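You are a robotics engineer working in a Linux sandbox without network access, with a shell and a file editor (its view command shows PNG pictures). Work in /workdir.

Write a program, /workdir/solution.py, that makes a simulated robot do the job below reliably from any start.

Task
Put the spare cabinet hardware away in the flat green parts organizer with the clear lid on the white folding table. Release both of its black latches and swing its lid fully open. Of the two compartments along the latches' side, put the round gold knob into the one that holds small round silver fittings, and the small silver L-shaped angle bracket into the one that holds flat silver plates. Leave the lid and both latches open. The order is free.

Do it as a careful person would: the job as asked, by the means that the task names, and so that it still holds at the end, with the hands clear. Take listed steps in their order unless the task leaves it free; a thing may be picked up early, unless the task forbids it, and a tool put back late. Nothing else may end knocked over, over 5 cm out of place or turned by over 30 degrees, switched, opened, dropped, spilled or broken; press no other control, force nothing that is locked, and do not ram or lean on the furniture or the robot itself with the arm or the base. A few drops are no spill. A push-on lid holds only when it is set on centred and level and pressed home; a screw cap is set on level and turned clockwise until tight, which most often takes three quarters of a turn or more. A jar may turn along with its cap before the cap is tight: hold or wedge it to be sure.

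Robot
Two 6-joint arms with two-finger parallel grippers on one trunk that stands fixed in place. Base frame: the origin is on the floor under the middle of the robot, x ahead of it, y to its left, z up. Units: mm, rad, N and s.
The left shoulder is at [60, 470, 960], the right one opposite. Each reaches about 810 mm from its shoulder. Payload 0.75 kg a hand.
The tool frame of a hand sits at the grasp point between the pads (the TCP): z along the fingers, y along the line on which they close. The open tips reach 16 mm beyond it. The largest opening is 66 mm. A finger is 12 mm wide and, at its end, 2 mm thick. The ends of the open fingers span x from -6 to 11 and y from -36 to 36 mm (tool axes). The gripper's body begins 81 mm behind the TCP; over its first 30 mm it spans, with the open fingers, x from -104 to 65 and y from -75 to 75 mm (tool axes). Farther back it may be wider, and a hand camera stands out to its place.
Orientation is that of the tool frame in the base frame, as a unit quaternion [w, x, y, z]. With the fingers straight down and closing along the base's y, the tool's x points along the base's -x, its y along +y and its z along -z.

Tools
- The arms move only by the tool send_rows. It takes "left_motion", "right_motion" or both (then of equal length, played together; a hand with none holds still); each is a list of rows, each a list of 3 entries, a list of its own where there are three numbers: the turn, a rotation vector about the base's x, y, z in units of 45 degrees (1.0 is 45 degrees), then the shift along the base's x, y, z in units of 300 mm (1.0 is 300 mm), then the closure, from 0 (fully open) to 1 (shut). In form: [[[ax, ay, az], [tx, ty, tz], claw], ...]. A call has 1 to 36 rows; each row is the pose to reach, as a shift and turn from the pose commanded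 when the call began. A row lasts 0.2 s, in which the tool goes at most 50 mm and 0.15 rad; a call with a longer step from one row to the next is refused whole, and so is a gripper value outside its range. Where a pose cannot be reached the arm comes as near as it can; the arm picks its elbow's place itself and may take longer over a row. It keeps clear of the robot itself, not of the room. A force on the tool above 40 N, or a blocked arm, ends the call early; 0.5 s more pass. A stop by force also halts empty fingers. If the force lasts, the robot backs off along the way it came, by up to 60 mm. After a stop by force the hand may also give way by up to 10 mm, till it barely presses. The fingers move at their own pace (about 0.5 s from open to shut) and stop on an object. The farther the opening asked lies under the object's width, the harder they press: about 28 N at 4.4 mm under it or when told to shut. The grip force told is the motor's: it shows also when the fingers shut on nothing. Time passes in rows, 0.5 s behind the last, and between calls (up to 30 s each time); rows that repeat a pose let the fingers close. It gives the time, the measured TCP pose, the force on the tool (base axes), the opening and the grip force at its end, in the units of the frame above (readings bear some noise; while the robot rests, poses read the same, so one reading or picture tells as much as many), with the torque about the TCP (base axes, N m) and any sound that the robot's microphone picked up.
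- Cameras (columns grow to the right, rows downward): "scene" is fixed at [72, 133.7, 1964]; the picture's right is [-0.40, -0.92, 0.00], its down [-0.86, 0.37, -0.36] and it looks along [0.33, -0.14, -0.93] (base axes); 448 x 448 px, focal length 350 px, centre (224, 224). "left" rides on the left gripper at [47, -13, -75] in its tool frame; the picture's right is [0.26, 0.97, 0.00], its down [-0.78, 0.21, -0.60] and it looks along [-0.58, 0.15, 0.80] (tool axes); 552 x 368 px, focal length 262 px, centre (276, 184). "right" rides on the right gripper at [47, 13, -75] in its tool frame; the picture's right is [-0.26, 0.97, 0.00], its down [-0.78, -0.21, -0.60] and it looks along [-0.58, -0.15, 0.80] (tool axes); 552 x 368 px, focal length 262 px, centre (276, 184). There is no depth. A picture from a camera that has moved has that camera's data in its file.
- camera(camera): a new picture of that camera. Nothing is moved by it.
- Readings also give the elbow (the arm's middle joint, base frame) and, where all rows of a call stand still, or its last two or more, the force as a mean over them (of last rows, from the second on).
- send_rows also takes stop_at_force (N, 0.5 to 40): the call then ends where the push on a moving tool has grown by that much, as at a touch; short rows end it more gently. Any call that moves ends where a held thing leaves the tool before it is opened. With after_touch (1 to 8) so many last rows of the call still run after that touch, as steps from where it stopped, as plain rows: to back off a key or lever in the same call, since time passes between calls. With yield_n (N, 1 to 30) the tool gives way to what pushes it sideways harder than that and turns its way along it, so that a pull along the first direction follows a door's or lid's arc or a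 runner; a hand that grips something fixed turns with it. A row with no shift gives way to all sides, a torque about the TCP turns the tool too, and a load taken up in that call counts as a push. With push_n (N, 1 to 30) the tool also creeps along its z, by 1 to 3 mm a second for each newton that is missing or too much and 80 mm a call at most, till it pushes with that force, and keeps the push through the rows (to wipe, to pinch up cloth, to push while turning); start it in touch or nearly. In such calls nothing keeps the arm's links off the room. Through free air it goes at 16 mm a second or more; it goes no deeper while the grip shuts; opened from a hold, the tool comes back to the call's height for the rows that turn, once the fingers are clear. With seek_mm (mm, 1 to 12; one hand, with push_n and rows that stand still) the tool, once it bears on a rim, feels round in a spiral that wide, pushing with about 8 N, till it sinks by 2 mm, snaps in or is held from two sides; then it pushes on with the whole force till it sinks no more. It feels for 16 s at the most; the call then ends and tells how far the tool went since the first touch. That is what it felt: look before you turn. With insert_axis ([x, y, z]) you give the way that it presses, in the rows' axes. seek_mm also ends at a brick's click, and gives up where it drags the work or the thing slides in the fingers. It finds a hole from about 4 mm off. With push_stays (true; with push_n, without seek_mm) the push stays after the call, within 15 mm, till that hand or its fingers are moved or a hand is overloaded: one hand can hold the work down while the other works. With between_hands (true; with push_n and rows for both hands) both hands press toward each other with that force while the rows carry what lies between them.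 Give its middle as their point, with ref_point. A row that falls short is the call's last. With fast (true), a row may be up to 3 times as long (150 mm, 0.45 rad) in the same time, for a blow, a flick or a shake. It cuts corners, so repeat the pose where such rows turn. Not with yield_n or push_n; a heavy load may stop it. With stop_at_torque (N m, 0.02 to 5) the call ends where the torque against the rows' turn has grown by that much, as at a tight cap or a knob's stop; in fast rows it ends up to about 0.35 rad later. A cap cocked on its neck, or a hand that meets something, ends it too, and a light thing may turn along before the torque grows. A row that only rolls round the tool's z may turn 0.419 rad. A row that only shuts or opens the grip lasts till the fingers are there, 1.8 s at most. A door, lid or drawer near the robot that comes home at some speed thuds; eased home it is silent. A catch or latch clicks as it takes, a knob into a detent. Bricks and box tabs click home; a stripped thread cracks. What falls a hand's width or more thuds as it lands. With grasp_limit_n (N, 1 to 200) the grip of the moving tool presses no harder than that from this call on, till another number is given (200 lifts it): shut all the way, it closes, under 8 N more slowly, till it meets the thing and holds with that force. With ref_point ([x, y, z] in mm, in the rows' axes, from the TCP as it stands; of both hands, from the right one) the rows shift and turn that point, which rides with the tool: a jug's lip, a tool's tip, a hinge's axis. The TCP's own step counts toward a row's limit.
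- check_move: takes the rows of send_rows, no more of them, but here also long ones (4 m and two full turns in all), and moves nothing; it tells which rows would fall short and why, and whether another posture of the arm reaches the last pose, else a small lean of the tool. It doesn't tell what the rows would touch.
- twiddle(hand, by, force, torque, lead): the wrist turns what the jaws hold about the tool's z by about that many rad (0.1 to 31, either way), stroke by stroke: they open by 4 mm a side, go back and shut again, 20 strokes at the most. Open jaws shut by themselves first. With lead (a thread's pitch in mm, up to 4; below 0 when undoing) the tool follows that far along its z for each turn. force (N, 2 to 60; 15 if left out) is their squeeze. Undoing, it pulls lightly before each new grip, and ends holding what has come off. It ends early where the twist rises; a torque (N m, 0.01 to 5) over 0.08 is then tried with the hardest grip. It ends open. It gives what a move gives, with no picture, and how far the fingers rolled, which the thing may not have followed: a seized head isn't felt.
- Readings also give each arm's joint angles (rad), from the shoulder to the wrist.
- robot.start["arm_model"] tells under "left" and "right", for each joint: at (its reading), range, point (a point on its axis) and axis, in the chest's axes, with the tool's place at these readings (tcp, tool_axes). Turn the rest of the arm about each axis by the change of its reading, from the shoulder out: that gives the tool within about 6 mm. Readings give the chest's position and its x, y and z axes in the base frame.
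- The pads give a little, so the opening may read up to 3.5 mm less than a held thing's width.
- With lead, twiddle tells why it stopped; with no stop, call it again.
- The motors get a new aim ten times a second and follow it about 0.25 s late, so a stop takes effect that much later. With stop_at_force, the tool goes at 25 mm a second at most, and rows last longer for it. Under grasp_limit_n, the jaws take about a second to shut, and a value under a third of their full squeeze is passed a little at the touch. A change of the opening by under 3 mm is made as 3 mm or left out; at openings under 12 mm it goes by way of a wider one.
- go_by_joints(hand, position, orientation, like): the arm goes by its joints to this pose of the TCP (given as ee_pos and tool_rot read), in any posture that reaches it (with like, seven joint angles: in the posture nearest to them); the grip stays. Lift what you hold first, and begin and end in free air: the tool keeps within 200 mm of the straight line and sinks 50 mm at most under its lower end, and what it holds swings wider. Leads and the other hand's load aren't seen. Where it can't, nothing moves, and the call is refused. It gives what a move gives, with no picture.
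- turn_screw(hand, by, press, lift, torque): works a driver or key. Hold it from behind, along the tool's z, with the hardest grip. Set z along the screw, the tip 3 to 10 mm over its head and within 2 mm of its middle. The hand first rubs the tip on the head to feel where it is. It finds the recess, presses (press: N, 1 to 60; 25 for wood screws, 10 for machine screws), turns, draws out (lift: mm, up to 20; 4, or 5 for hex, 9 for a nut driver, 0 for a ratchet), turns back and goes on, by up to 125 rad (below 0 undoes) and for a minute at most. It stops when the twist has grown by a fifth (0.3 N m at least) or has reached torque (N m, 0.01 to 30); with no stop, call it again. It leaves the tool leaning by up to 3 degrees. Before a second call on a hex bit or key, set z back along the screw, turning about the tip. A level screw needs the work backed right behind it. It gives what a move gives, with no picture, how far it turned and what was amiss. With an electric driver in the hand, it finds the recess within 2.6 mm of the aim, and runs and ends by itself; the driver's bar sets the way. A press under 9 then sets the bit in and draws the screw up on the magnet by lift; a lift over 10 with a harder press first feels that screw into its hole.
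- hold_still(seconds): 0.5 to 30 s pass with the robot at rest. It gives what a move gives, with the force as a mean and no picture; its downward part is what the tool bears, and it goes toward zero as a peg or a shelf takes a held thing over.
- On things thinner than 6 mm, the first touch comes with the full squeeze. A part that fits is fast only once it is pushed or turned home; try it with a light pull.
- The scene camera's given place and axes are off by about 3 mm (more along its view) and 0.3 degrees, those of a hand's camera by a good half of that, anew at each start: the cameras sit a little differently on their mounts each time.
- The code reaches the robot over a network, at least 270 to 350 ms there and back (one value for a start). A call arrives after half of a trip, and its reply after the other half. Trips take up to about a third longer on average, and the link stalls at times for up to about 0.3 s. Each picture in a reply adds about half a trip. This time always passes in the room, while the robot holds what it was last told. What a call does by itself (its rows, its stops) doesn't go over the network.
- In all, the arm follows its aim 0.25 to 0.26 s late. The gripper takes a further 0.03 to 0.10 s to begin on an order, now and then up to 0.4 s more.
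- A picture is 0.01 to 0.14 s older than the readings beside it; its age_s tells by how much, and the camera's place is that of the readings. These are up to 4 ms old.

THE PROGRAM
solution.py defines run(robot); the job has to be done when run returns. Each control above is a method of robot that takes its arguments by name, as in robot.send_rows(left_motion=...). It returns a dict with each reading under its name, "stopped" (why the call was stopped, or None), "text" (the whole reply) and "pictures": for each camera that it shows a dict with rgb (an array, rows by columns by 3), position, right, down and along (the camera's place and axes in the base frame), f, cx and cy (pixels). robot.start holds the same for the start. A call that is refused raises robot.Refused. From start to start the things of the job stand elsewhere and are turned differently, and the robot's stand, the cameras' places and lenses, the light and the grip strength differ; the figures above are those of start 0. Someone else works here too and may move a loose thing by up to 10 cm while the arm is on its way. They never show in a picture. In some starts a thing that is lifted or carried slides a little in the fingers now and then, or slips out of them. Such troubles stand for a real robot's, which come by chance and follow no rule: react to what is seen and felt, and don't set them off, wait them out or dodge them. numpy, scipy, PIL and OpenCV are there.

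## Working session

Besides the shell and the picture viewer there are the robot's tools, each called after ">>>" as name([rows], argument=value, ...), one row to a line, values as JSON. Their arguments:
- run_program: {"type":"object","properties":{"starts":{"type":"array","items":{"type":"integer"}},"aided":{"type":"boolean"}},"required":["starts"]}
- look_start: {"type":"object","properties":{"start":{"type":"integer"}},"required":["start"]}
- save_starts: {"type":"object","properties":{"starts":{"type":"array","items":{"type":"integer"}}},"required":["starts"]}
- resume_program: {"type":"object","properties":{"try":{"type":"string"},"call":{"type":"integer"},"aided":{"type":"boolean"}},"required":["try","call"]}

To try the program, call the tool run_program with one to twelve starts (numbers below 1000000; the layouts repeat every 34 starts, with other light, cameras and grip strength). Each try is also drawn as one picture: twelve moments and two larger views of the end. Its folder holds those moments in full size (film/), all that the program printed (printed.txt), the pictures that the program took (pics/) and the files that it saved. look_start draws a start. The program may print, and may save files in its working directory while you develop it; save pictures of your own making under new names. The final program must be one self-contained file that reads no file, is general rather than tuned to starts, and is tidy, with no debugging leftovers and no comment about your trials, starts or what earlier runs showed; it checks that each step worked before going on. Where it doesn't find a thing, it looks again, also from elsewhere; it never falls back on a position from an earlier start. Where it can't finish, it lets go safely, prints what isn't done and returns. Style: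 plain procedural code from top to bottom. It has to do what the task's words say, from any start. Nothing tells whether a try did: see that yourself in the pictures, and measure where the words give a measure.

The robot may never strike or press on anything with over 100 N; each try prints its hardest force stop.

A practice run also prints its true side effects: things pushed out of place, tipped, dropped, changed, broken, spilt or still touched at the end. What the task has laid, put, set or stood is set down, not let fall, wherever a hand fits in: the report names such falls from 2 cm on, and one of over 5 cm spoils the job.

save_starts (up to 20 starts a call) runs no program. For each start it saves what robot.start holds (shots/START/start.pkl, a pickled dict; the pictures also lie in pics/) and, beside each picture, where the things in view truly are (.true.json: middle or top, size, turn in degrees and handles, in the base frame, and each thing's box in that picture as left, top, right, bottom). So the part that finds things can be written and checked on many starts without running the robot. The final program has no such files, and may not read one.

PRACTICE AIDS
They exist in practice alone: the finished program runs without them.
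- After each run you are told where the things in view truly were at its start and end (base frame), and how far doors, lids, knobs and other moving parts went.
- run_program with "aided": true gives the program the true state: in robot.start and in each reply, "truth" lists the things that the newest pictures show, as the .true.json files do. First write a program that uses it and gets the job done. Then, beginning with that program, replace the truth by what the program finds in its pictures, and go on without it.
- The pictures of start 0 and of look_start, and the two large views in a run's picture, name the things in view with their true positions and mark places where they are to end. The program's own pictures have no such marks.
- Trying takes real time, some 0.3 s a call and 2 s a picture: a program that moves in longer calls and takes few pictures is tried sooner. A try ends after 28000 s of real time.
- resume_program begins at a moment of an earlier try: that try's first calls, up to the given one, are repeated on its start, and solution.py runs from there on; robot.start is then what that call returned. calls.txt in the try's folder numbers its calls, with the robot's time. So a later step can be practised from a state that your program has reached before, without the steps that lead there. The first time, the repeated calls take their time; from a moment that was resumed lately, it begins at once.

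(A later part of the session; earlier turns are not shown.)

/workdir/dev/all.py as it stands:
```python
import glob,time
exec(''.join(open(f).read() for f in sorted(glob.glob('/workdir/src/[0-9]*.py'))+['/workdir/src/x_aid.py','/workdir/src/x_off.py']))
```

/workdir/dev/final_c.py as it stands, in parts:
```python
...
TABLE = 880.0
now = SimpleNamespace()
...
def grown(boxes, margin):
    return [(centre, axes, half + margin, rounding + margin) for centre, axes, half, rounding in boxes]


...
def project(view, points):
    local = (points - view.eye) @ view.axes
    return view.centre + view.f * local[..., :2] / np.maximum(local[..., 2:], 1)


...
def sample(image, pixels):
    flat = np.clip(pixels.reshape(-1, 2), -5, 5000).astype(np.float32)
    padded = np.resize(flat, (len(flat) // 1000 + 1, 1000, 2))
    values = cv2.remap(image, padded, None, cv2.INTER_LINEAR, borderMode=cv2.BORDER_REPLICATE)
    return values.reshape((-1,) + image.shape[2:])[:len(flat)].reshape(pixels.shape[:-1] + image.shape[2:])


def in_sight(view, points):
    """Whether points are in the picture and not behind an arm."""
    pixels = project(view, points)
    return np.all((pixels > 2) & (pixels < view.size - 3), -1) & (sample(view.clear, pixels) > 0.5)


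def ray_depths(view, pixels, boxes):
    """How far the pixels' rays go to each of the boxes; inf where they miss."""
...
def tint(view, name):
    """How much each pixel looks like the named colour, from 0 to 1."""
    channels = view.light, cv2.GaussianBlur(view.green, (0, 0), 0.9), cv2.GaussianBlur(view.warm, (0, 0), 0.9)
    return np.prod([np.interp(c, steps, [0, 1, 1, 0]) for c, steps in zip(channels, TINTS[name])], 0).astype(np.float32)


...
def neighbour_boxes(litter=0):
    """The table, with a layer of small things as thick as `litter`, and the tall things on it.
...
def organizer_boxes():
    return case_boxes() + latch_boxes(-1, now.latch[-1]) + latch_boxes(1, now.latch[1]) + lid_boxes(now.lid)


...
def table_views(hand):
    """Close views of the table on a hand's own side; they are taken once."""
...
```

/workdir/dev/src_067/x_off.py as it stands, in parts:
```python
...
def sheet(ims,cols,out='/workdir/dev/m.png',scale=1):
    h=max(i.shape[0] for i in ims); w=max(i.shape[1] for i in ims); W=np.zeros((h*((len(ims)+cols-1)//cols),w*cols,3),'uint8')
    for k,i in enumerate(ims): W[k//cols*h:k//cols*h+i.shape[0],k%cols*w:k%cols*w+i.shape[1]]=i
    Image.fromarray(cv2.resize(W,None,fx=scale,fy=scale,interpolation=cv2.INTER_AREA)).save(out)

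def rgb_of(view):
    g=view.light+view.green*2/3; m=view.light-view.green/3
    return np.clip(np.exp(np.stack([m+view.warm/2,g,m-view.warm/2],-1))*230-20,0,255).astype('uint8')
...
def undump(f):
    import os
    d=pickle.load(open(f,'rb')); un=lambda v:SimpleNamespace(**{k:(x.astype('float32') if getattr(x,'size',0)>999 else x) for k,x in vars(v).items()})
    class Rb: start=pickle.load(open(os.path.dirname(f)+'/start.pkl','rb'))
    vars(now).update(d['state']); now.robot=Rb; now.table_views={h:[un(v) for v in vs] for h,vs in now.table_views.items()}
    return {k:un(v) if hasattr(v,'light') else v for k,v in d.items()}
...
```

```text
truly, at the end (base frame, mm): organizer left latch middle [497.0, 163.0, 941.0], turned to 60.0 degrees (shut 0.0, open 60.0); organizer right latch middle [369.0, 137.0, 941.0], turned to 60.0 degrees (shut 0.0, open 60.0); organizer lid middle [513.0, -246.0, 1105.0], turned to 105.0 degrees (shut 0.0, open 105.0); brass cabinet knob middle [395.0, 24.0, 897.0], turned -26.0 degrees; organizer's front right compartment top [399.0, 30.0, 884.0], turned -167.0 degrees; angle bracket middle [513.0, 56.0, 907.0], turned -121.0 degrees; organizer's front left compartment top [511.0, 52.0, 884.0], turned -167.0 degrees; green parts cup middle [470.0, 460.0, 935.0], turned -90.0 degrees; cam fitting middle [455.0, 475.0, 890.0], turned -95.0 degrees; twist drill bit middle [450.0, -470.0, 884.0], turned -90.0 degrees; cam fitting middle [485.0, 475.0, 890.0], turned -93.0 degrees; carpenter pencil middle [467.0, 380.0, 883.0], turned 0.0 degrees; plinth clip pack middle [550.0, 590.0, 896.0], turned 0.0 degrees; impact driver middle [530.0, -300.0, 1018.0], turned 10.0 degrees
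truly, parts that move: organizer left latch turns from 0 (shut) to 60 (open) degrees: 0 at the start, 0 to 60 on the way, 60 at the end; organizer right latch turns from 0 (shut) to 60 (open) degrees: 0 at the start, 0 to 60 on the way, 60 at the end; organizer lid turns from 0 (shut) to 105 (open) degrees: -0 at the start, -0 to 105 on the way, 105 at the end; impact driver chuck turns from 0 (shut) to 360 (open) degrees: 0 at the start, 0 to 0 on the way, 0 at the end; open hinge carton front flap turns from 0 (shut) to 120 (open) degrees: 62 at the start, 62 to 62 on the way, 62 at the end; impact driver battery release catch turns from 0 (shut) to 14 (open) degrees: -0 at the start, -0 to -0 on the way, -0 at the end; impact driver direction switch slides from 0 (shut) to 7 (open) mm: 0 at the start, 0 to 0 on the way, 0 at the end; impact driver trigger slides from 0 (shut) to 8 (open) mm: -0 at the start, -0 to -0 on the way, -0 at the end

start 2068: the program ran to its end; ended at 649 s after 307 calls; force stops 0; side effects: none; picture: runs/067_start2068/film.png
truly, at the start (base frame, mm): organizer left latch middle [454.0, -121.0, 957.0], turned to 0.0 degrees (shut 0.0, open 60.0); organizer right latch middle [583.0, -107.0, 957.0], turned to 0.0 degrees (shut 0.0, open 60.0); organizer lid middle [501.0, 43.0, 970.0], turned to -0.0 degrees (shut 0.0, open 105.0); brass cabinet knob middle [505.0, 304.0, 893.0], turned 104.0 degrees; organizer's front right compartment top [566.0, -24.0, 884.0], turned 8.0 degrees; angle bracket middle [445.0, 302.0, 900.0], turned 10.0 degrees; organizer's front left compartment top [453.0, -37.0, 884.0], turned 8.0 degrees; green parts cup middle [470.0, 560.0, 935.0], turned -90.0 degrees; carpenter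 pencil middle [467.0, 480.0, 883.0], turned 0.0 degrees; twist drill bit middle [450.0, -370.0, 884.0], turned -90.0 degrees; cam fitting middle [485.0, 575.0, 890.0], turned -93.0 degrees; cup hinge middle [500.0, 400.0, 888.0], turned -30.0 degrees; impact driver middle [530.0, -200.0, 1018.0], turned 10.0 degrees; plinth clip pack middle [550.0, 690.0, 896.0], turned 0.0 degrees; impact driver chuck middle [609.0, -186.0, 1071.0], turned to 0.0 degrees (shut 0.0, open 360.0); hinge pack middle [640.0, 452.0, 893.0], turned 1.0 degrees
truly, at the end (base frame, mm): organizer left latch middle [371.0, -98.0, 941.0], turned to 60.0 degrees (shut 0.0, open 60.0); organizer right latch middle [497.0, -132.0, 941.0], turned to 60.0 degrees (shut 0.0, open 60.0); organizer lid middle [540.0, 275.0, 1105.0], turned to 105.0 degrees (shut 0.0, open 105.0); brass cabinet knob middle [518.0, -24.0, 897.0], turned 94.0 degrees; organizer's front right compartment top [518.0, -22.0, 884.0], turned -13.0 degrees; angle bracket middle [392.0, 7.0, 907.0], turned -93.0 degrees; organizer's front left compartment top [408.0, 8.0, 884.0], turned -13.0 degrees; green parts cup middle [470.0, 560.0, 935.0], turned -90.0 degrees; carpenter pencil middle [468.0, 480.0, 883.0], turned 0.0 degrees; twist drill bit middle [450.0, -370.0, 884.0], turned -90.0 degrees; cup hinge middle [500.0, 400.0, 888.0], turned -30.0 degrees; plinth clip pack middle [550.0, 690.0, 896.0], turned 0.0 degrees
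truly, parts that move: organizer left latch turns from 0 (shut) to 60 (open) degrees: 0 at the start, 0 to 60 on the way, 60 at the end; organizer right latch turns from 0 (shut) to 60 (open) degrees: 0 at the start, 0 to 60 on the way, 60 at the end; organizer lid turns from 0 (shut) to 105 (open) degrees: -0 at the start, -0 to 105 on the way, 105 at the end; impact driver chuck turns from 0 (shut) to 360 (open) degrees: 0 at the start, 0 to 0 on the way, 0 at the end; impact driver battery release catch turns from 0 (shut) to 14 (open) degrees: -0 at the start, -0 to -0 on the way, -0 at the end; open hinge carton front flap turns from 0 (shut) to 120 (open) degrees: 62 at the start, 62 to 62 on the way, 62 at the end; impact driver direction switch slides from 0 (shut) to 7 (open) mm: 0 at the start, 0 to 0 on the way, 0 at the end

start 2069: the program ran to its end; ended at 387 s after 217 calls; force stops 0; side effects: none; picture: runs/067_start2069/film.png
truly, at the start (base frame, mm): organizer left latch middle [438.0, 137.0, 957.0], turned to 0.0 degrees (shut 0.0, open 60.0); organizer right latch middle [314.0, 98.0, 957.0], turned to 0.0 degrees (shut 0.0, open 60.0); organizer lid middle [423.0, -33.0, 970.0], turned to -0.0 degrees (shut 0.0, open 105.0); brass cabinet knob middle [447.0, 219.0, 893.0], turned 145.0 degrees; organizer's front right compartment top [347.0, 21.0, 884.0], turned -161.0 degrees; angle bracket middle [356.0, 211.0, 900.0], turned -71.0 degrees; organizer's front left compartment top [456.0, 54.0, 884.0], turned -161.0 degrees; green parts cup middle [370.0, 460.0, 935.0], turned -90.0 degrees; impact driver middle [430.0, -300.0, 1018.0], turned 10.0 degrees; cam fitting middle [355.0, 475.0, 890.0], turned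 -95.0 degrees; cam fitting middle [354.0, 446.0, 890.0], turned -88.0 degrees; twist drill bit middle [350.0, -470.0, 884.0], turned -90.0 degrees; cam fitting middle [385.0, 475.0, 890.0], turned -93.0 degrees; cam fitting middle [386.0, 444.0, 890.0], turned -93.0 degrees; impact driver chuck middle [509.0, -286.0, 1071.0], turned to 0.0 degrees (shut 0.0, open 360.0); carpenter pencil middle [367.0, 380.0, 883.0], turned 0.0 degrees
truly, at the end (base frame, mm): organizer left latch middle [425.0, 170.0, 941.0], turned to 60.0 degrees (shut 0.0, open 60.0); organizer right latch middle [300.0, 136.0, 941.0], turned to 60.0 degrees (shut 0.0, open 60.0); organizer lid middle [466.0, -237.0, 1105.0], turned to 105.0 degrees (shut 0.0, open 105.0); brass cabinet knob middle [339.0, 28.0, 897.0], turned 175.0 degrees; organizer's front right compartment top [336.0, 31.0, 884.0], turned -163.0 degrees; angle bracket middle [447.0, 67.0, 907.0], turned -103.0 degrees; organizer's front left compartment top [446.0, 60.0, 884.0], turned -163.0 degrees; green parts cup middle [370.0, 460.0, 935.0], turned -90.0 degrees; twist drill bit middle [350.0, -470.0, 884.0], turned -90.0 degrees; plinth clip pack middle [450.0, 590.0, 896.0], turned 0.0 degrees; impact driver middle [430.0, -300.0, 1018.0], turned 10.0 degrees; carpenter pencil middle [367.0, 380.0, 883.0], turned 0.0 degrees; lid middle [600.0, -490.0, 1120.0], turned -90.0 degrees; impact driver chuck middle [509.0, -286.0, 1071.0], turned to 0.0 degrees (shut 0.0, open 360.0); cup hinge middle [400.0, 300.0, 888.0], turned -30.0 degrees; water bottle middle [600.0, -490.0, 1001.0], turned -90.0 degrees
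truly, parts that move: organizer left latch turns from 0 (shut) to 60 (open) degrees: 0 at the start, 0 to 60 on the way, 60 at the end; organizer right latch turns from 0 (shut) to 60 (open) degrees: 0 at the start, 0 to 60 on the way, 60 at the end; organizer lid turns from 0 (shut) to 105 (open) degrees: -0 at the start, -0 to 105 on the way, 105 at the end; impact driver chuck turns from 0 (shut) to 360 (open) degrees: 0 at the start, 0 to 0 on the way, 0 at the end; impact driver direction switch slides from 0 (shut) to 7 (open) mm: 0 at the start, 0 to 0 on the way, 0 at the end; impact driver trigger slides from 0 (shut) to 8 (open) mm: -0 at the start, -0 to -0 on the way, -0 at the end

start 2070: the program ran to its end; ended at 428 s after 238 calls; force stops 0; side effects: hinge was pushed out of place; picture: runs/067_start2070/film.png
truly, at the start (base frame, mm): organizer left latch middle [524.0, 142.0, 957.0], turned to 0.0 degrees (shut 0.0, open 60.0); organizer right latch middle [396.0, 118.0, 957.0], turned to 0.0 degrees (shut 0.0, open 60.0); organizer lid middle [489.0, -25.0, 970.0], turned to -0.0 degrees (shut 0.0, open 105.0); brass cabinet knob middle [443.0, 210.0, 893.0], turned 14.0 degrees; angle bracket middle [355.0, 224.0, 900.0], turned 107.0 degrees; organizer's front left compartment top [532.0, 58.0, 884.0], turned -167.0 degrees; green parts cup middle [370.0, 460.0, 935.0], turned -90.0 degrees; impact driver middle [430.0, -300.0, 1018.0], turned 10.0 degrees; cam fitting middle [355.0, 475.0, 890.0], turned -95.0 degrees; cam fitting middle [354.0, 446.0, 890.0], turned -88.0 degrees; twist drill bit middle [350.0, -470.0, 884.0], turned -90.0 degrees; cam fitting middle [385.0, 475.0, 890.0], turned -93.0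 degrees; cam fitting middle [386.0, 444.0, 890.0], turned -93.0 degrees; impact driver chuck middle [509.0, -286.0, 1071.0], turned to 0.0 degrees (shut 0.0, open 360.0); carpenter pencil middle [367.0, 380.0, 883.0], turned 0.0 degrees; lid middle [600.0, -490.0, 1120.0], turned -90.0 degrees
truly, at the end (base frame, mm): organizer left latch middle [490.0, 184.0, 941.0], turned to 60.0 degrees (shut 0.0, open 60.0); organizer right latch middle [362.0, 158.0, 941.0], turned to 60.0 degrees (shut 0.0, open 60.0); organizer lid middle [507.0, -224.0, 1105.0], turned to 105.0 degrees (shut 0.0, open 105.0); brass cabinet knob middle [394.0, 52.0, 897.0], turned 68.0 degrees; organizer's front right compartment top [393.0, 51.0, 884.0], turned -166.0 degrees; angle bracket middle [503.0, 79.0, 906.0], turned -118.0 degrees; organizer's front left compartment top [504.0, 73.0, 884.0], turned -166.0 degrees; green parts cup middle [370.0, 460.0, 935.0], turned -90.0 degrees; twist drill bit middle [350.0, -470.0, 884.0], turned -90.0 degrees; plinth clip pack middle [450.0, 590.0, 896.0], turned 0.0 degrees; carpenter pencil middle [367.0, 380.0, 883.0], turned 0.0 degrees; impact driver middle [430.0, -300.0, 1018.0], turned 10.0 degrees; lid middle [600.0, -490.0, 1120.0], turned -90.0 degrees; impact driver chuck middle [509.0, -286.0, 1071.0], turned to 0.0 degrees (shut 0.0, open 360.0); cup hinge middle [419.0, 308.0, 888.0], turned -64.0 degrees; water bottle middle [600.0, -490.0, 1001.0], turned -90.0 degrees
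truly, parts that move: organizer left latch turns from 0 (shut) to 60 (open) degrees: 0 at the start, 0 to 60 on the way, 60 at the end; organizer right latch turns from 0 (shut) to 60 (open) degrees: 0 at the start, 0 to 60 on the way, 60 at the end; organizer lid turns from 0 (shut) to 105 (open) degrees: -0 at the start, -0 to 105 on the way, 105 at the end; impact driver chuck turns from 0 (shut) to 360 (open) degrees: 0 at the start, 0 to 0 on the way, 0 at the end; open hinge carton front flap turns from 0 (shut) to 120 (open) degrees: 62 at the start, 62 to 62 on the way, 62 at the end; open hinge carton right flap turns from 0 (shut) to 120 (open) degrees: 92 at the start, 92 to 92 on the way, 92 at the end

start 2071: the program ran to its end; ended at 568 s after 294 calls; force stops 0; side effects: none; picture: runs/067_start2071/film.png
truly, at the start (base frame, mm): organizer left latch middle [578.0, 95.0, 957.0], turned to 0.0 degrees (shut 0.0, open 60.0); organizer right latch middle [449.0, 110.0, 957.0], turned to 0.0 degrees (shut 0.0, open 60.0); organizer lid middle [495.0, -54.0, 970.0], turned to -0.0 degrees (shut 0.0, open 105.0); brass cabinet knob middle [540.0, 213.0, 893.0], turned -149.0 degrees; organizer's front right compartment top [447.0, 26.0, 884.0], turned 175.0 degrees; angle bracket middle [465.0, 208.0, 900.0], turned 131.0 degrees; organizer's front left compartment top [560.0, 13.0, 884.0], turned 175.0 degrees; green parts cup middle [470.0, 460.0, 935.0], turned -90.0 degrees; twist drill bit middle [450.0, -470.0, 884.0], turned -90.0 degrees; impact driver middle [530.0, -300.0, 1018.0], turned 10.0 degrees; cam fitting middle [485.0, 475.0, 890.0], turned -93.0 degrees; cam fitting middle [486.0, 444.0, 890.0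], turned -93.0 degrees; carpenter pencil middle [467.0, 380.0, 883.0], turned 0.0 degrees; impact driver chuck middle [609.0, -286.0, 1071.0], turned to 0.0 degrees (shut 0.0, open 360.0); cup hinge middle [500.0, 300.0, 888.0], turned -30.0 degrees; plinth clip pack middle [550.0, 590.0, 896.0], turned 0.0 degrees
truly, at the end (base frame, mm): organizer left latch middle [533.0, 170.0, 941.0], turned to 60.0 degrees (shut 0.0, open 60.0); organizer right latch middle [404.0, 153.0, 941.0], turned to 60.0 degrees (shut 0.0, open 60.0); organizer lid middle [521.0, -238.0, 1105.0], turned to 104.9 degrees (shut 0.0, open 105.0); brass cabinet knob middle [426.0, 42.0, 897.0], turned 3.0 degrees; organizer's front right compartment top [427.0, 44.0, 884.0], turned -171.0 degrees; angle bracket middle [535.0, 78.0, 912.0], turned 74.0 degrees; organizer's front left compartment top [540.0, 59.0, 884.0], turned -171.0 degrees; green parts cup middle [470.0, 460.0, 935.0], turned -90.0 degrees; twist drill bit middle [450.0, -470.0, 884.0], turned -90.0 degrees; impact driver middle [530.0, -300.0, 1018.0], turned 10.0 degrees; carpenter pencil middle [468.0, 380.0, 883.0], turned 0.0 degrees
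truly, parts that move: organizer left latch turns from 0 (shut) to 60 (open) degrees: 0 at the start, 0 to 60 on the way, 60 at the end; organizer right latch turns from 0 (shut) to 60 (open) degrees: 0 at the start, 0 to 60 on the way, 60 at the end; organizer lid turns from 0 (shut) to 105 (open) degrees: -0 at the start, -0 to 104.9 on the way, 104.9 at the end; impact driver chuck turns from 0 (shut) to 360 (open) degrees: 0 at the start, 0 to 0 on the way, 0 at the end; impact driver battery release catch turns from 0 (shut) to 14 (open) degrees: -0 at the start, -0 to -0 on the way, -0 at the end; open hinge carton front flap turns from 0 (shut) to 120 (open) degrees: 61.3 at the start, 60.9 to 61.3 on the way, 60.9 at the end; open hinge carton right flap turns from 0 (shut) to 120 (open) degrees: 92 at the start, 92 to 92.1 on the way, 92.1 at the end; impact driver direction switch slides from 0 (shut) to 7 (open) mm: 0 at the start, 0 to 0 on the way, 0 at the end

start 2072: the program ran to its end; ended at 350 s after 202 calls; force stops 0; side effects: none; picture: runs/067_start2072/film.png
truly, at the start (base frame, mm): organizer left latch middle [495.0, 124.0, 957.0], turned to 0.0 degrees (shut 0.0, open 60.0); organizer right latch middle [365.0, 114.0, 957.0], turned to 0.0 degrees (shut 0.0, open 60.0); organizer lid middle [442.0, -38.0, 970.0], turned to -0.0 degrees (shut 0.0, open 105.0); brass cabinet knob middle [392.0, 200.0, 893.0], turned -106.0 degrees; angle bracket middle [317.0, 217.0, 900.0], turned -116.0 degrees; green parts cup middle [370.0, 460.0, 935.0], turned -90.0 degrees; impact driver middle [430.0, -300.0, 1018.0], turned 10.0 degrees; cam fitting middle [355.0, 475.0, 890.0], turned -95.0 degrees; cam fitting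 middle [354.0, 446.0, 890.0], turned -88.0 degrees; twist drill bit middle [350.0, -470.0, 884.0], turned -90.0 degrees; cam fitting middle [385.0, 475.0, 890.0], turned -93.0 degrees; cam fitting middle [386.0, 444.0, 890.0], turned -93.0 degrees; impact driver chuck middle [509.0, -286.0, 1071.0], turned to 0.0 degrees (shut 0.0, open 360.0); carpenter pencil middle [367.0, 380.0, 883.0], turned 0.0 degrees; lid middle [600.0, -490.0, 1120.0], turned -90.0 degrees; plinth clip pack middle [450.0, 590.0, 896.0], turned 0.0 degrees
truly, at the end (base frame, mm): organizer left latch middle [474.0, 163.0, 941.0], turned to 60.0 degrees (shut 0.0, open 60.0); organizer right latch middle [345.0, 151.0, 941.0], turned to 60.0 degrees (shut 0.0, open 60.0); organizer lid middle [447.0, -243.0, 1106.0], turned to 104.4 degrees (shut 0.0, open 105.0); brass cabinet knob middle [363.0, 40.0, 897.0], turned 23.0 degrees; organizer's front right compartment top [363.0, 41.0, 884.0], turned -173.0 degrees; angle bracket middle [477.0, 58.0, 908.0], turned -130.0 degrees; organizer's front left compartment top [477.0, 51.0, 884.0], turned -173.0 degrees; green parts cup middle [370.0, 460.0, 935.0], turned -90.0 degrees; twist drill bit middle [350.0, -470.0, 884.0], turned -90.0 degrees; plinth clip pack middle [450.0, 590.0, 896.0], turned 0.0 degrees; impact driver middle [430.0, -300.0, 1018.0], turned 10.0 degrees; carpenter pencil middle [368.0, 380.0, 883.0], turned 0.0 degrees; lid middle [600.0, -490.0, 1120.0], turned -90.0 degrees; impact driver chuck middle [509.0, -286.0, 1071.0], turned to 0.0 degrees (shut 0.0, open 360.0); cup hinge middle [400.0, 300.0, 888.0], turned -30.0 degrees; water bottle middle [600.0, -490.0, 1001.0], turned -90.0 degrees
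truly, parts that move: organizer left latch turns from 0 (shut) to 60 (open) degrees: 0 at the start, 0 to 60 on the way, 60 at the end; organizer right latch turns from 0 (shut) to 60 (open) degrees: 0 at the start, 0 to 60 on the way, 60 at the end; organizer lid turns from 0 (shut) to 105 (open) degrees: -0 at the start, -0 to 104.4 on the way, 104.4 at the end; impact driver chuck turns from 0 (shut) to 360 (open) degrees: 0 at the start, 0 to 0 on the way, 0 at the end

start 2073: the program ran to its end; ended at 483 s after 241 calls; force stops 1, the hardest at 42 N; side effects: brass cabinet knob was let fall 2 cm into its place; picture: runs/067_start2073/film.png
truly, at the start (base frame, mm): organizer left latch middle [216.0, -57.0, 957.0], turned to 0.0 degrees (shut 0.0, open 60.0); organizer right latch middle [215.0, -187.0, 957.0], turned to 0.0 degrees (shut 0.0, open 60.0); organizer lid middle [373.0, -123.0, 970.0], turned to -0.0 degrees (shut 0.0, open 105.0); brass cabinet knob middle [360.0, 90.0, 893.0], turned 70.0 degrees; organizer's front right compartment top [299.0, -179.0, 884.0], turned -89.0 degrees; angle bracket middle [297.0, 46.0, 900.0], turned -91.0 degrees; organizer's front left compartment top [299.0, -65.0, 884.0], turned -89.0 degrees; impact driver middle [380.0, -400.0, 1018.0], turned 10.0 degrees; impact driver chuck middle [459.0, -386.0, 1071.0], turned to 0.0 degrees (shut 0.0, open 360.0); green parts cup middle [320.0, 360.0, 935.0], turned -90.0 degrees; impact driver battery middle [385.0, -399.0, 908.0], turned 10.0 degrees; lid middle [550.0, -590.0, 1120.0], turned -90.0 degrees; plinth clip pack middle [400.0, 490.0, 896.0], turned 0.0 degrees; cam fitting middle [305.0, 375.0, 890.0], turned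 -95.0 degrees; cam fitting middle [335.0, 375.0, 890.0], turned -93.0 degrees; twist drill bit middle [300.0, -570.0, 884.0], turned -90.0 degrees
truly, at the end (base frame, mm): organizer left latch middle [217.0, -40.0, 941.0], turned to 60.0 degrees (shut 0.0, open 60.0); organizer right latch middle [211.0, -170.0, 941.0], turned to 60.0 degrees (shut 0.0, open 60.0); organizer lid middle [617.0, -122.0, 1105.0], turned to 105.0 degrees (shut 0.0, open 105.0); brass cabinet knob middle [332.0, -160.0, 897.0], turned 146.0 degrees; organizer's front right compartment top [323.0, -166.0, 884.0], turned -90.0 degrees; angle bracket middle [327.0, -51.0, 909.0], turned 1.0 degrees; organizer's front left compartment top [327.0, -53.0, 884.0], turned -90.0 degrees; impact driver direction switch middle [391.0, -402.0, 1039.0], slid to 0.0 (shut 0.0, open 7.0); impact driver middle [380.0, -400.0, 1018.0], turned 10.0 degrees; impact driver chuck middle [459.0, -386.0, 1071.0], turned to 0.0 degrees (shut 0.0, open 360.0); twist drill bit middle [300.0, -570.0, 884.0], turned -90.0 degrees; lid middle [550.0, -590.0, 1120.0], turned -90.0 degrees; green parts cup middle [320.0, 360.0, 935.0], turned -90.0 degrees; plinth clip pack middle [400.0, 490.0, 896.0], turned 0.0 degrees; impact driver battery middle [385.0, -399.0, 908.0], turned 10.0 degrees; cam fitting middle [305.0, 375.0, 890.0], turned -95.0 degrees
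truly, parts that move: organizer left latch turns from 0 (shut) to 60 (open) degrees: 0 at the start, 0 to 60 on the way, 60 at the end; organizer right latch turns from 0 (shut) to 60 (open) degrees: 0 at the start, 0 to 60 on the way, 60 at the end; organizer lid turns from 0 (shut) to 105 (open) degrees: -0 at the start, -0 to 105 on the way, 105 at the end; impact driver chuck turns from 0 (shut) to 360 (open) degrees: 0 at the start, 0 to 0 on the way, 0 at the end; impact driver direction switch slides from 0 (shut) to 7 (open) mm: 0 at the start, 0 to 0 on the way, 0 at the end; impact driver battery release catch turns from 0 (shut) to 14 (open) degrees: -0 at the start, -0 to -0 on the way, -0 at the end; blue drill direction switch slides from 0 (shut) to 7 (open) mm: 0 at the start, 0 to 0 on the way, 0 at the end

start 3060: the program ran to its end; ended at 533 s after 265 calls; force stops 0; side effects: none; picture: runs/067_start3060/film.png
truly, at the start (base frame, mm): organizer left latch middle [516.0, 66.0, 957.0], turned to 0.0 degrees (shut 0.0, open 60.0); organizer right latch middle [386.0, 71.0, 957.0], turned to 0.0 degrees (shut 0.0, open 60.0); organizer lid middle [445.0, -89.0, 970.0], turned to -0.0 degrees (shut 0.0, open 105.0); brass cabinet knob middle [444.0, 148.0, 893.0], turned 87.0 degrees; angle bracket middle [509.0, 147.0, 900.0], turned -115.0 degrees; organizer's front left compartment top [505.0, -17.0, 884.0], turned 180.0 degrees; impact driver middle [480.0, -350.0, 1018.0], turned 10.0 degrees; green parts cup middle [420.0, 410.0, 935.0], turned -90.0 degrees; twist drill bit middle [400.0, -520.0, 884.0], turned -90.0 degrees; cam fitting middle [435.0, 425.0, 890.0], turned -93.0 degrees; impact driver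 chuck middle [559.0, -336.0, 1071.0], turned to 0.0 degrees (shut 0.0, open 360.0); cam fitting middle [436.0, 394.0, 890.0], turned -93.0 degrees; carpenter pencil middle [417.0, 330.0, 883.0], turned 0.0 degrees; impact driver battery middle [485.0, -349.0, 908.0], turned 10.0 degrees; plinth clip pack middle [500.0, 540.0, 896.0], turned 0.0 degrees; impact driver battery release catch middle [544.0, -339.0, 908.0], turned to -0.0 degrees (shut 0.0, open 14.0)
truly, at the end (base frame, mm): organizer left latch middle [463.0, 141.0, 941.0], turned to 60.0 degrees (shut 0.0, open 60.0); organizer right latch middle [334.0, 121.0, 941.0], turned to 60.0 degrees (shut 0.0, open 60.0); organizer lid middle [460.0, -261.0, 1108.0], turned to 102.4 degrees (shut 0.0, open 105.0); brass cabinet knob middle [361.0, 13.0, 897.0], turned -66.0 degrees; organizer's front right compartment top [359.0, 12.0, 884.0], turned -169.0 degrees; angle bracket middle [464.0, 32.0, 909.0], turned -128.0 degrees; organizer's front left compartment top [472.0, 29.0, 884.0], turned -169.0 degrees; twist drill bit middle [400.0, -520.0, 884.0], turned -90.0 degrees; impact driver middle [480.0, -350.0, 1018.0], turned 10.0 degrees; impact driver chuck middle [559.0, -336.0, 1071.0], turned to 0.0 degrees (shut 0.0, open 360.0); carpenter pencil middle [418.0, 330.0, 883.0], turned 0.0 degrees; lid middle [650.0, -540.0, 1120.0], turned -90.0 degrees; impact driver battery middle [485.0, -349.0, 908.0], turned 10.0 degrees
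truly, parts that move: organizer left latch turns from 0 (shut) to 60 (open) degrees: 0 at the start, 0 to 60 on the way, 60 at the end; organizer right latch turns from 0 (shut) to 60 (open) degrees: 0 at the start, 0 to 60 on the way, 60 at the end; organizer lid turns from 0 (shut) to 105 (open) degrees: -0 at the start, -0 to 102.4 on the way, 102.4 at the end; impact driver chuck turns from 0 (shut) to 360 (open) degrees: 0 at the start, 0 to 0 on the way, 0 at the end; impact driver battery release catch turns from 0 (shut) to 14 (open) degrees: -0 at the start, -0 to -0 on the way, -0 at the end; impact driver direction switch slides from 0 (shut) to 7 (open) mm: 0 at the start, 0 to 0 on the way, 0 at the end; impact driver trigger slides from 0 (shut) to 8 (open) mm: -0 at the start, -0 to -0 on the way, -0 at the end; open hinge carton front flap turns from 0 (shut) to 120 (open) degrees: 61.9 at the start, 61.3 to 61.9 on the way, 61.3 at the end

start 3061: the program ran to its end; ended at 860 s after 420 calls; force stops 0; side effects: none; picture: runs/067_start3061/film.png
truly, at the start (base frame, mm): organizer left latch middle [467.0, 89.0, 957.0], turned to 0.0 degrees (shut 0.0, open 60.0); organizer right latch middle [337.0, 79.0, 957.0], turned to 0.0 degrees (shut 0.0, open 60.0); organizer lid middle [414.0, -73.0, 970.0], turned to -0.0 degrees (shut 0.0, open 105.0); brass cabinet knob middle [405.0, 222.0, 893.0], turned 88.0 degrees; organizer's front right compartment top [351.0, -3.0, 884.0], turned -174.0 degrees; angle bracket middle [339.0, 206.0, 900.0], turned -102.0 degrees; organizer's front left compartment top [465.0, 5.0, 884.0], turned -174.0 degrees; green parts cup middle [370.0, 460.0, 935.0], turned -90.0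 degrees; impact driver middle [430.0, -300.0, 1018.0], turned 10.0 degrees; cam fitting middle [355.0, 475.0, 890.0], turned -95.0 degrees; cam fitting middle [354.0, 446.0, 890.0], turned -88.0 degrees; twist drill bit middle [350.0, -470.0, 884.0], turned -90.0 degrees; cam fitting middle [385.0, 475.0, 890.0], turned -93.0 degrees; cam fitting middle [386.0, 444.0, 890.0], turned -93.0 degrees; impact driver chuck middle [509.0, -286.0, 1071.0], turned to 0.0 degrees (shut 0.0, open 360.0); carpenter pencil middle [367.0, 380.0, 883.0], turned 0.0 degrees
truly, at the end (base frame, mm): organizer left latch middle [431.0, 150.0, 941.0], turned to 60.0 degrees (shut 0.0, open 60.0); organizer right latch middle [303.0, 132.0, 941.0], turned to 60.0 degrees (shut 0.0, open 60.0); organizer lid middle [423.0, -259.0, 1105.0], turned to 105.0 degrees (shut 0.0, open 105.0); brass cabinet knob middle [323.0, 18.0, 897.0], turned 5.0 degrees; organizer's front right compartment top [326.0, 22.0, 884.0], turned -170.0 degrees; angle bracket middle [445.0, 42.0, 909.0], turned -70.0 degrees; organizer's front left compartment top [439.0, 38.0, 884.0], turned -170.0 degrees; twist drill bit middle [350.0, -470.0, 884.0], turned -90.0 degrees; impact driver middle [430.0, -300.0, 1018.0], turned 10.0 degrees; impact driver chuck middle [509.0, -286.0, 1071.0], turned to 0.0 degrees (shut 0.0, open 360.0); water bottle middle [600.0, -490.0, 1001.0], turned -90.0 degrees; impact driver battery middle [435.0, -299.0, 908.0], turned 10.0 degrees; cup hinge middle [400.0, 300.0, 888.0], turned -30.0 degrees
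truly, parts that move: organizer left latch turns from 0 (shut) to 60 (open) degrees: 0 at the start, 0 to 60 on the way, 60 at the end; organizer right latch turns from 0 (shut) to 60 (open) degrees: 0 at the start, 0 to 60 on the way, 60 at the end; organizer lid turns from 0 (shut) to 105 (open) degrees: -0 at the start, -0 to 105 on the way, 105 at the end; impact driver chuck turns from 0 (shut) to 360 (open) degrees: 0 at the start, 0 to 0 on the way, 0 at the end; impact driver battery release catch turns from 0 (shut) to 14 (open) degrees: -0 at the start, -0 to -0 on the way, -0 at the end; open hinge carton front flap turns from 0 (shut) to 120 (open) degrees: 61.4 at the start, 61.4 to 61.4 on the way, 61.4 at the end; blue drill direction switch slides from 0 (shut) to 7 (open) mm: 0 at the start, 0 to 0 on the way, 0 at the end; impact driver direction switch slides from 0 (shut) to 7 (open) mm: 0 at the start, 0 to 0 on the way, 0 at the end
```

View /workdir/runs/067_start2070/film.png

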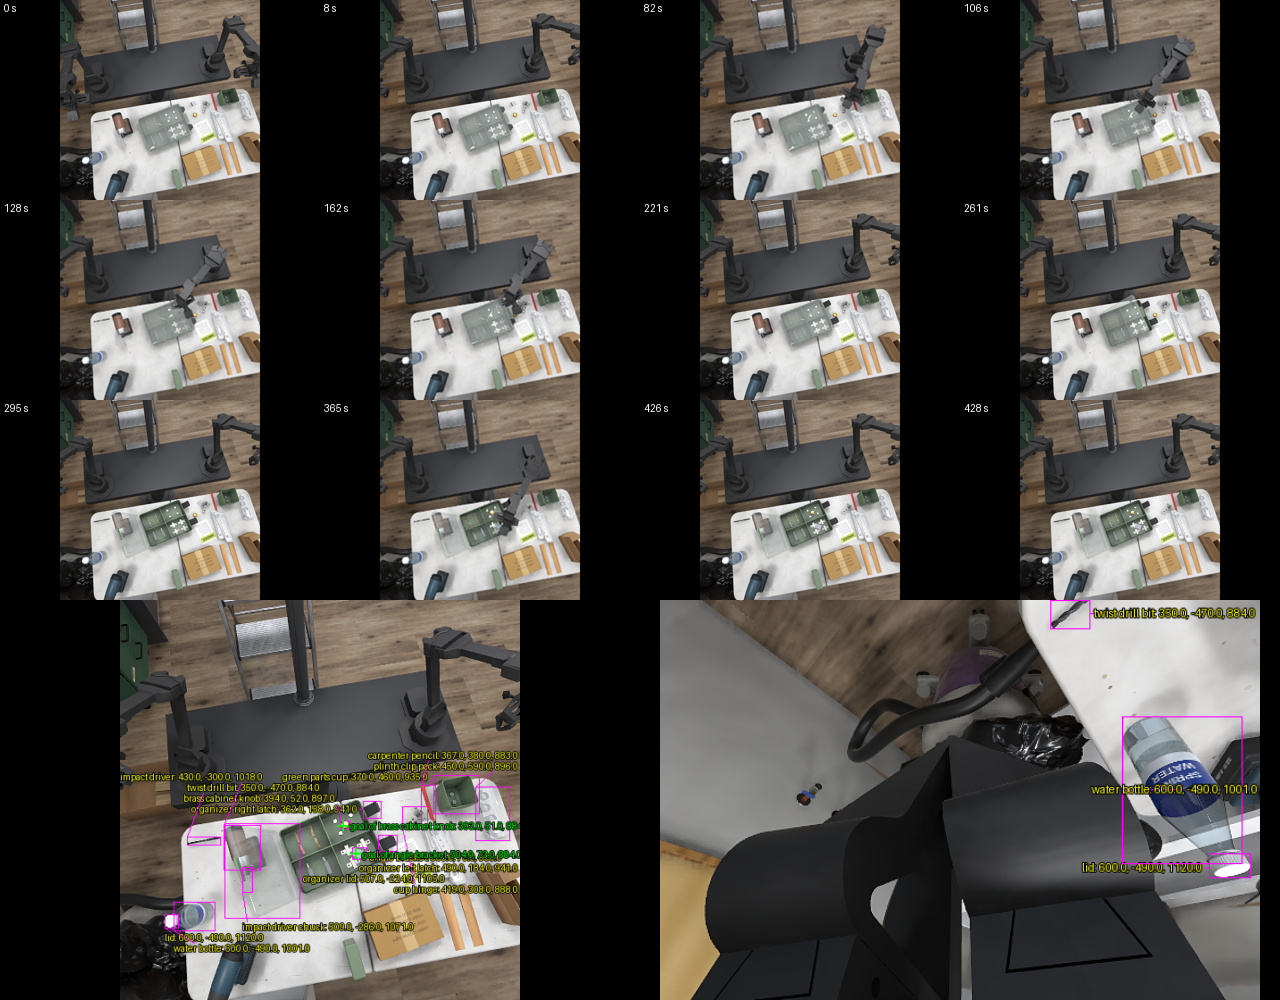

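```bash
cd /workdir; ls runs/067_start2070 runs/067_start2070/pics | grep -v json | tr '\n' ' '; head -c 1500 runs/067_start2070/calls.txt; cat dev/sheet.py
```

```text
runs/067_start2070: calls.txt film film.png pics printed.txt solution.py  runs/067_start2070/pics: 000_left.png 000_right.png 000_scene.png 001_scene.png 005_scene.png 006_scene.png 007_scene.png 009_left.png 012_left.png 016_left.png 021_left.png 043_left.png 055_scene.png 057_left.png 077_left.png 080_left.png 082_left.png 096_left.png 098_left.png 118_left.png 120_left.png 122_left.png 135_left.png 138_scene.png 140_left.png 143_left.png 165_scene.png 167_right.png 174_scene.png 175_scene.png 177_left.png 181_left.png 191_left.png 204_left.png 206_left.png 209_left.png 219_left.png 231_left.png 233_scene.png 235_left.png 237_left.png 249_left.png 251_left.png 253_left.png 265_left.png 267_scene.png 268_scene.png 269_scene.png 270_scene.png 271_scene.png 1 0.2 s camera
2 4.4 s send_rows
3 6.5 s send_rows
4 6.9 s camera
5 7.8 s camera
6 35.4 s camera
7 39.5 s send_rows
8 40.0 s camera
9 44.6 s send_rows
10 44.9 s camera
11 62.7 s send_rows
12 64.5 s send_rows
13 64.9 s camera
14 67.5 s send_rows
15 68.6 s send_rows
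16 69.6 s send_rows
17 70.0 s camera
18 72.5 s send_rows
19 73.5 s send_rows
20 74.8 s send_rows
21 76.5 s send_rows
22 77.8 s send_rows
23 81.8 s send_rows
24 82.9 s send_rows
25 84.1 s send_rows
26 85.2 s send_rows
27 86.5 s send_rows
28 87.6 s send_rows
29 88.6 s send_rows
30 89.9 s send_rows
31 90.9 s send_rows
32 92.0 s send_rows
33 93.6 s send_rows
34 95.1 s send_rows
35 95.5 s camera
36 100.1 s send_rows
37 101.4 s send_rows
38 103.5 s send_rows
39 105.8 s send_rows
40 107.0 s send_rows
41 108.4 s send_rows
42 109.5 s go_by_joints
43 113.4 s send_rows
44 113.8 s camera
45 118.2 s send_rows
46 118.5 s camera
47 120.7 s send_rows
48 121.8 s send_rows
49 122.8 s send_rows
50 125.0 s send_rows
51 126.5 s send_rows
52 128.0 s send_rows
53 129.4 s send_rows
54 130.9 s send_rows
55 132.3 s send_rows
56 133.4 s send_rows
57 134.5 s send_rows
58 135.6 s send_rows
59 137.6 s send_rows
60 138.9 s send_rows
61 139.9 s go_by_joints
62 141.4 s send_rows
63 141.8 s camera
64 144.3 s send_rows
65 144.7 s camera
66 147.2 s send_rows
67 147.6 s camera
68 149.5 s send_rows
69 150.6 s send_rows
70 151.7 s send_rows
71 152.9 s send_rows
72 153.9 s send_rows
73 155.0 s send_rows
74 156.1 s send_rows
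75 157.7 s send_rows
76 159.0 simport sys
from PIL import Image, ImageDraw
d=sys.argv[1]; names=sys.argv[2:]
W,H=400,290; cols=4
S=Image.new('RGB',(W*cols,H*((len(names)+cols-1)//cols)))
for i,n in enumerate(names):
    im=Image.open(f'{d}/pics/{n}.png').convert('RGB')
    if 'scene' in n: im=im.crop((90,110,390,328))
    im=im.resize((W,int(W*im.height/im.width)),Image.LANCZOS)
    ImageDraw.Draw(im).text((3,3),n,fill=(255,255,0)); S.paste(im,(W*(i%cols),H*(i//cols)))
S.save('/workdir/dev/sheet0.png')
```

```bash
cd /workdir && python dev/sheet.py runs/067_start2070 007_scene 009_left 012_left 016_left 021_left 043_left 055_scene 138_scene 175_scene 177_left 181_left 191_left 204_left 206_left 209_left 233_scene
```

```text
(no output)
```

View /workdir/dev/sheet0.png

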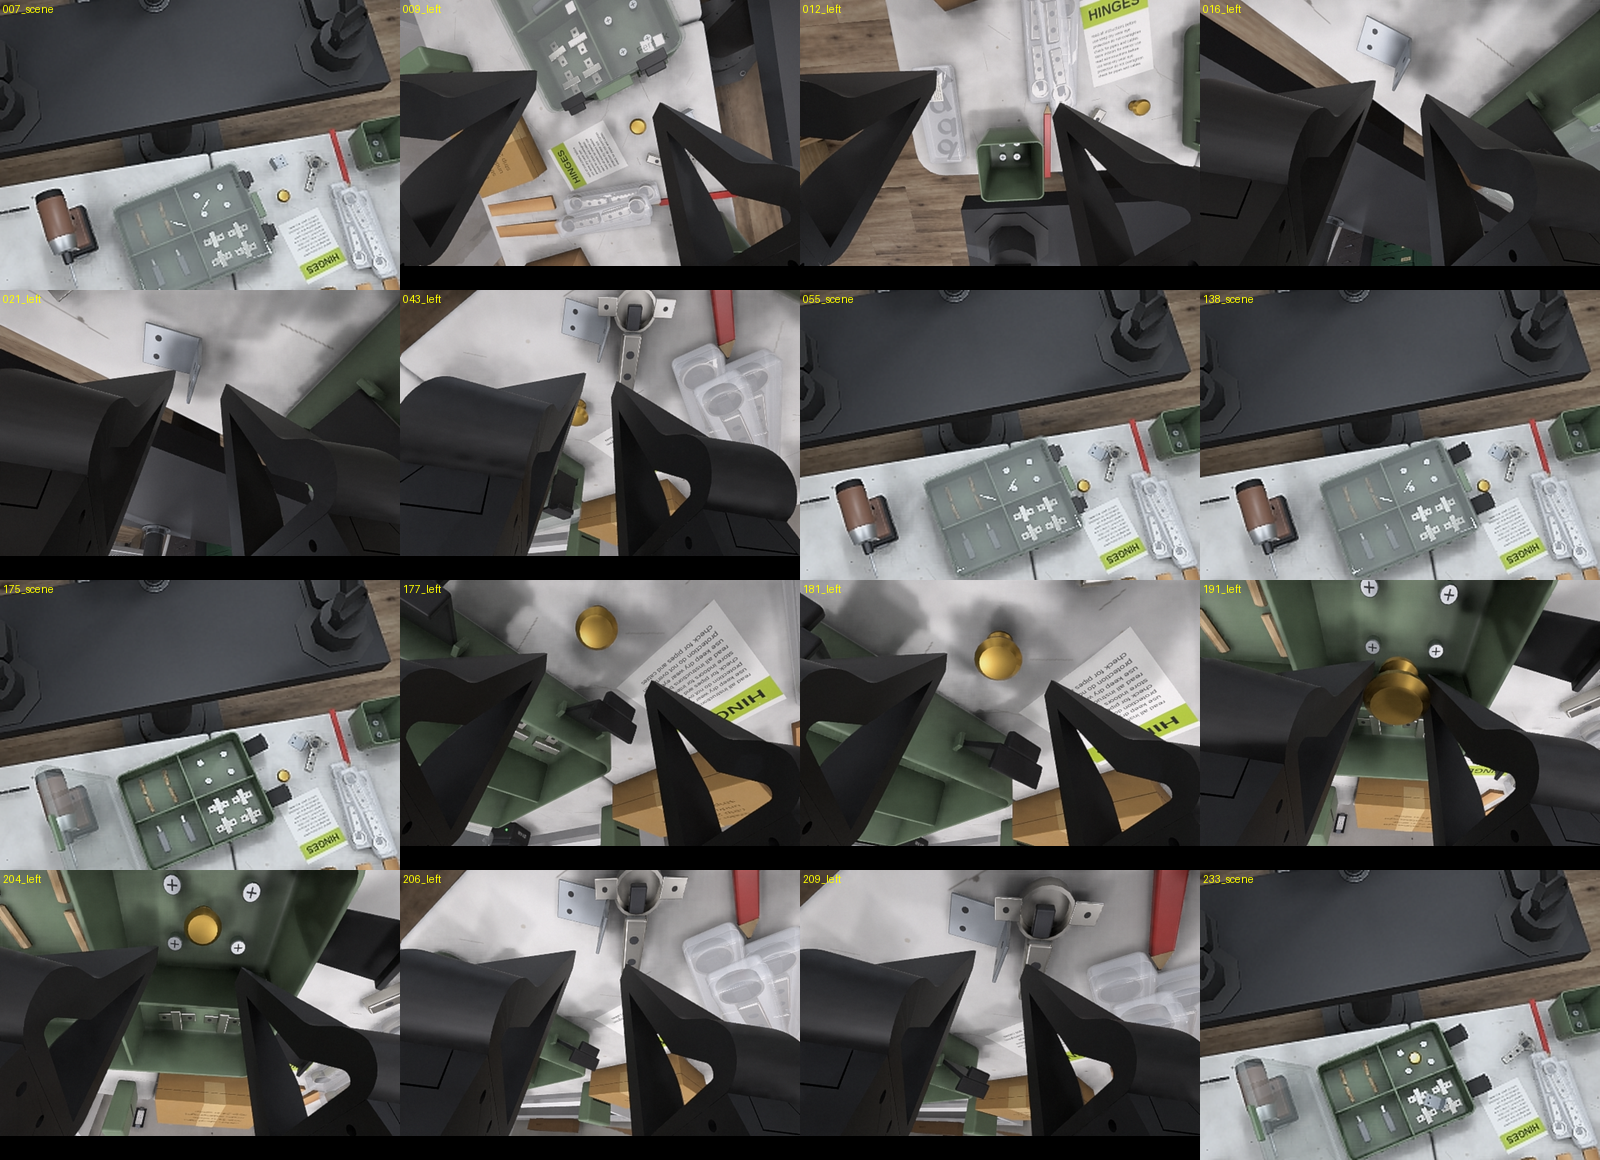

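```bash
cd /workdir && ls runs/*/place*.pkl | wc -l; ls runs/06*/place*.pkl; cat dev/p20.py; grep -h "better place" runs/065*/log.txt | cut -c1-80
```

```text
212
runs/065_start2056/place013.pkl
runs/065_start2061/place013.pkl
runs/065_start2077/place013.pkl
runs/065_start2085/place013.pkl
runs/065_start2085/place025.pkl
runs/065_start2085/place158.pkl
runs/065_start2098/place012.pkl
runs/065_start2098/place025.pkl
runs/065_start2098/place037.pkl
runs/065_start2100/place013.pkl
runs/065_start2100/place025.pkl
runs/065_start2101/place013.pkl
runs/065_start2101/place025.pkl
runs/065_start2102/place012.pkl
runs/065_start2102/place016.pkl
runs/065_start2102/place125.pkl
exec(open('/workdir/dev/all.py').read())
import sys,re
note=lambda *a:None
seen={}
for f in sorted(glob.glob('/workdir/runs/0[45]*/place*.pkl'),reverse=True):
    st=int(f.split('start')[1].split('/')[0])
    d=undump(f)
    if not d['final']: continue
    key=(st%34,d['thing'].name,f.split('/')[-2]); 
    first=[k for k in seen if k[:2]==key[:2]]
    if not first or first[0]==key: seen[key]=f
for n,key in enumerate(sorted(seen)):
    if n%2!=int(sys.argv[1]): continue
    d=undump(seen[key]); th=d['thing']; t=time.process_time()
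    for x in now.things+[th]:
        fresh=[y for y in loose_things() if y.name==x.name][0]
        for k,v in vars(fresh).items(): vars(x).setdefault(k,v)
        x.lies=fresh.lies; x.lie=fresh.lies[int(bool(x.lie.scatter))]
    now.things=[th if x.name==th.name else x for x in now.things]
    take_turn=lambda h:None; travel=lambda *a:None; plan_view=lambda *a,**k:None
    cost=delivery_cost(th,other_things(th),d['final'])
    v,g=better_place(th,d['view'],d['final']); out=''
    if g:
        pl=plan_carry(th,g,other_things(th))
        out='(%d,%d)'%tuple(g.places[0,:2]-now.cup[:2])+' '+str(np.round(g.dislike[0,::3]).astype(int).tolist() if th.name=='bracket' else round(g.dislike[0,0]))+(' %s tilt %.0f yaw %.0f'%(pl.hand,tilt_of(pl.grasp.R),np.degrees(pl.release.spot[3])) if pl else ' via lid')
    print(key[0],key[1][0],key[2],'now %.0f -> %.0f'%(cost,v),out,'cpu %.0f'%(time.process_time()-t),flush=True)
    better place bracket 62.31 [553. 420. 880.] [200.  200.  200.   52.   22.4  
    better place knob 15.81 [404. 210. 880.] [7.1 7.1 7.1 7.1 7.1 7.1 7.1 7.1]
    better place bracket 23.94 [364.  60. 880.] [ 16.8  19.4  30.8  15.1  27.8 2
    better place knob 24.16 [456. 540. 880.] [11.9 11.9 11.9 11.9 11.9 11.9 11.9
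    better place bracket 56.59 [486. 315. 880.] [ 16.7 200.   42.3  30.8   8.9  
    better place bracket inf None None
    better place knob 129.31 [ 391. -315.  880.] [9.2 9.2 9.2 9.2 9.2 9.2 9.2 9.
    better place knob 48.73 [ 466. -420.  880.] [7.1 7.1 7.1 7.1 7.1 7.1 7.1 7.1
    better place bracket 24.91 [586. 555. 880.] [17.5 15.5 19.9 11.9 17.5  8.8 1
    better place knob 25.84 [477. 555. 880.] [12.7 12.7 12.7 12.7 12.7 12.7 12.7
    better place bracket 48.57 [507. 300. 880.] [12.5 37.4 22.7 15.3  5.1 10.2 1
    better place knob 37.29 [650. 495. 880.] [15.1 15.1 15.1 15.1 15.1 15.1 15.1
    better place bracket 22.71 [455. 255. 880.] [13.1 18.  14.6 19.3  9.2  7.8 1
    better place knob 99.42 [563. 360. 880.] [83.2 83.2 83.2 83.2 83.2 83.2 83.2
    better place bracket 38.81 [638. 360. 880.] [11.6  8.3 12.4 23.6 25.1 13.2  
    better place knob 143.50 [ 443. -270.  880.] [29.6 29.6 29.6 29.6 29.6 29.6 
```

```bash
cd /workdir && cat > dev/p21.py <<'E'
exec(open('/workdir/dev/all.py').read())
import sys
def maps(views):
    x, y = np.meshgrid(np.arange(now.edge - 20, now.edge + 480, 3.0), np.arange(-900, 900, 3.0))
    points = np.stack([x, y, 0 * x + TABLE], -1)
    known = grown(organizer_boxes() + neighbour_boxes()[1:], 20)
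    out=[]
    for view in views:
        pixels = project(view, points)
        unhidden = np.isinf(ray_depths(view, pixels.reshape(-1, 2), known).min(-1)).reshape(x.shape)
        seen = in_sight(view, points) & unhidden
        light, coloured = sample(view.light, pixels), 1 - sample(tint(view, "white"), pixels)
        rough = np.abs(cv2.GaussianBlur(light, (0, 0), 0.7) - cv2.GaussianBlur(light, (0, 0), 4))
        m=np.maximum(coloured, np.clip(rough / 0.06 - 0.5, 0, 1))
        rgb=sample(rgb_of(view),pixels)
        out.append((rgb*seen[...,None],np.where(seen,m,np.nan)))
    return x,y,out
ims=[]
for f in sys.argv[1:]:
    d=undump(f); views=[d['view']]+[v for vs in now.table_views.values() for v in vs]
    x,y,out=maps(views)
    keep=np.abs(y[:,0]-(now.cup[1]-100))<330
    m=np.fmax.reduce([o[1] for o in out]); m=np.nan_to_num(m,nan=0.5)
    row=[o[0][keep] for o in out[:3]]+[np.repeat((255*m[keep]).astype('uint8')[...,None],3,-1)]
    while len(row)<4: row.insert(1,0*row[0])
    ims+=[cv2.resize(np.ascontiguousarray(r.transpose(1,0,2)),None,fx=1.8,fy=1.8) for r in row]
sheet(ims,4)
E
OMP_NUM_THREADS=1 python dev/p21.py runs/065_start2061/place013.pkl runs/065_start2101/place025.pkl runs/065_start2085/place025.pkl runs/065_start2100/place025.pkl
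```

```text
(no output)
```

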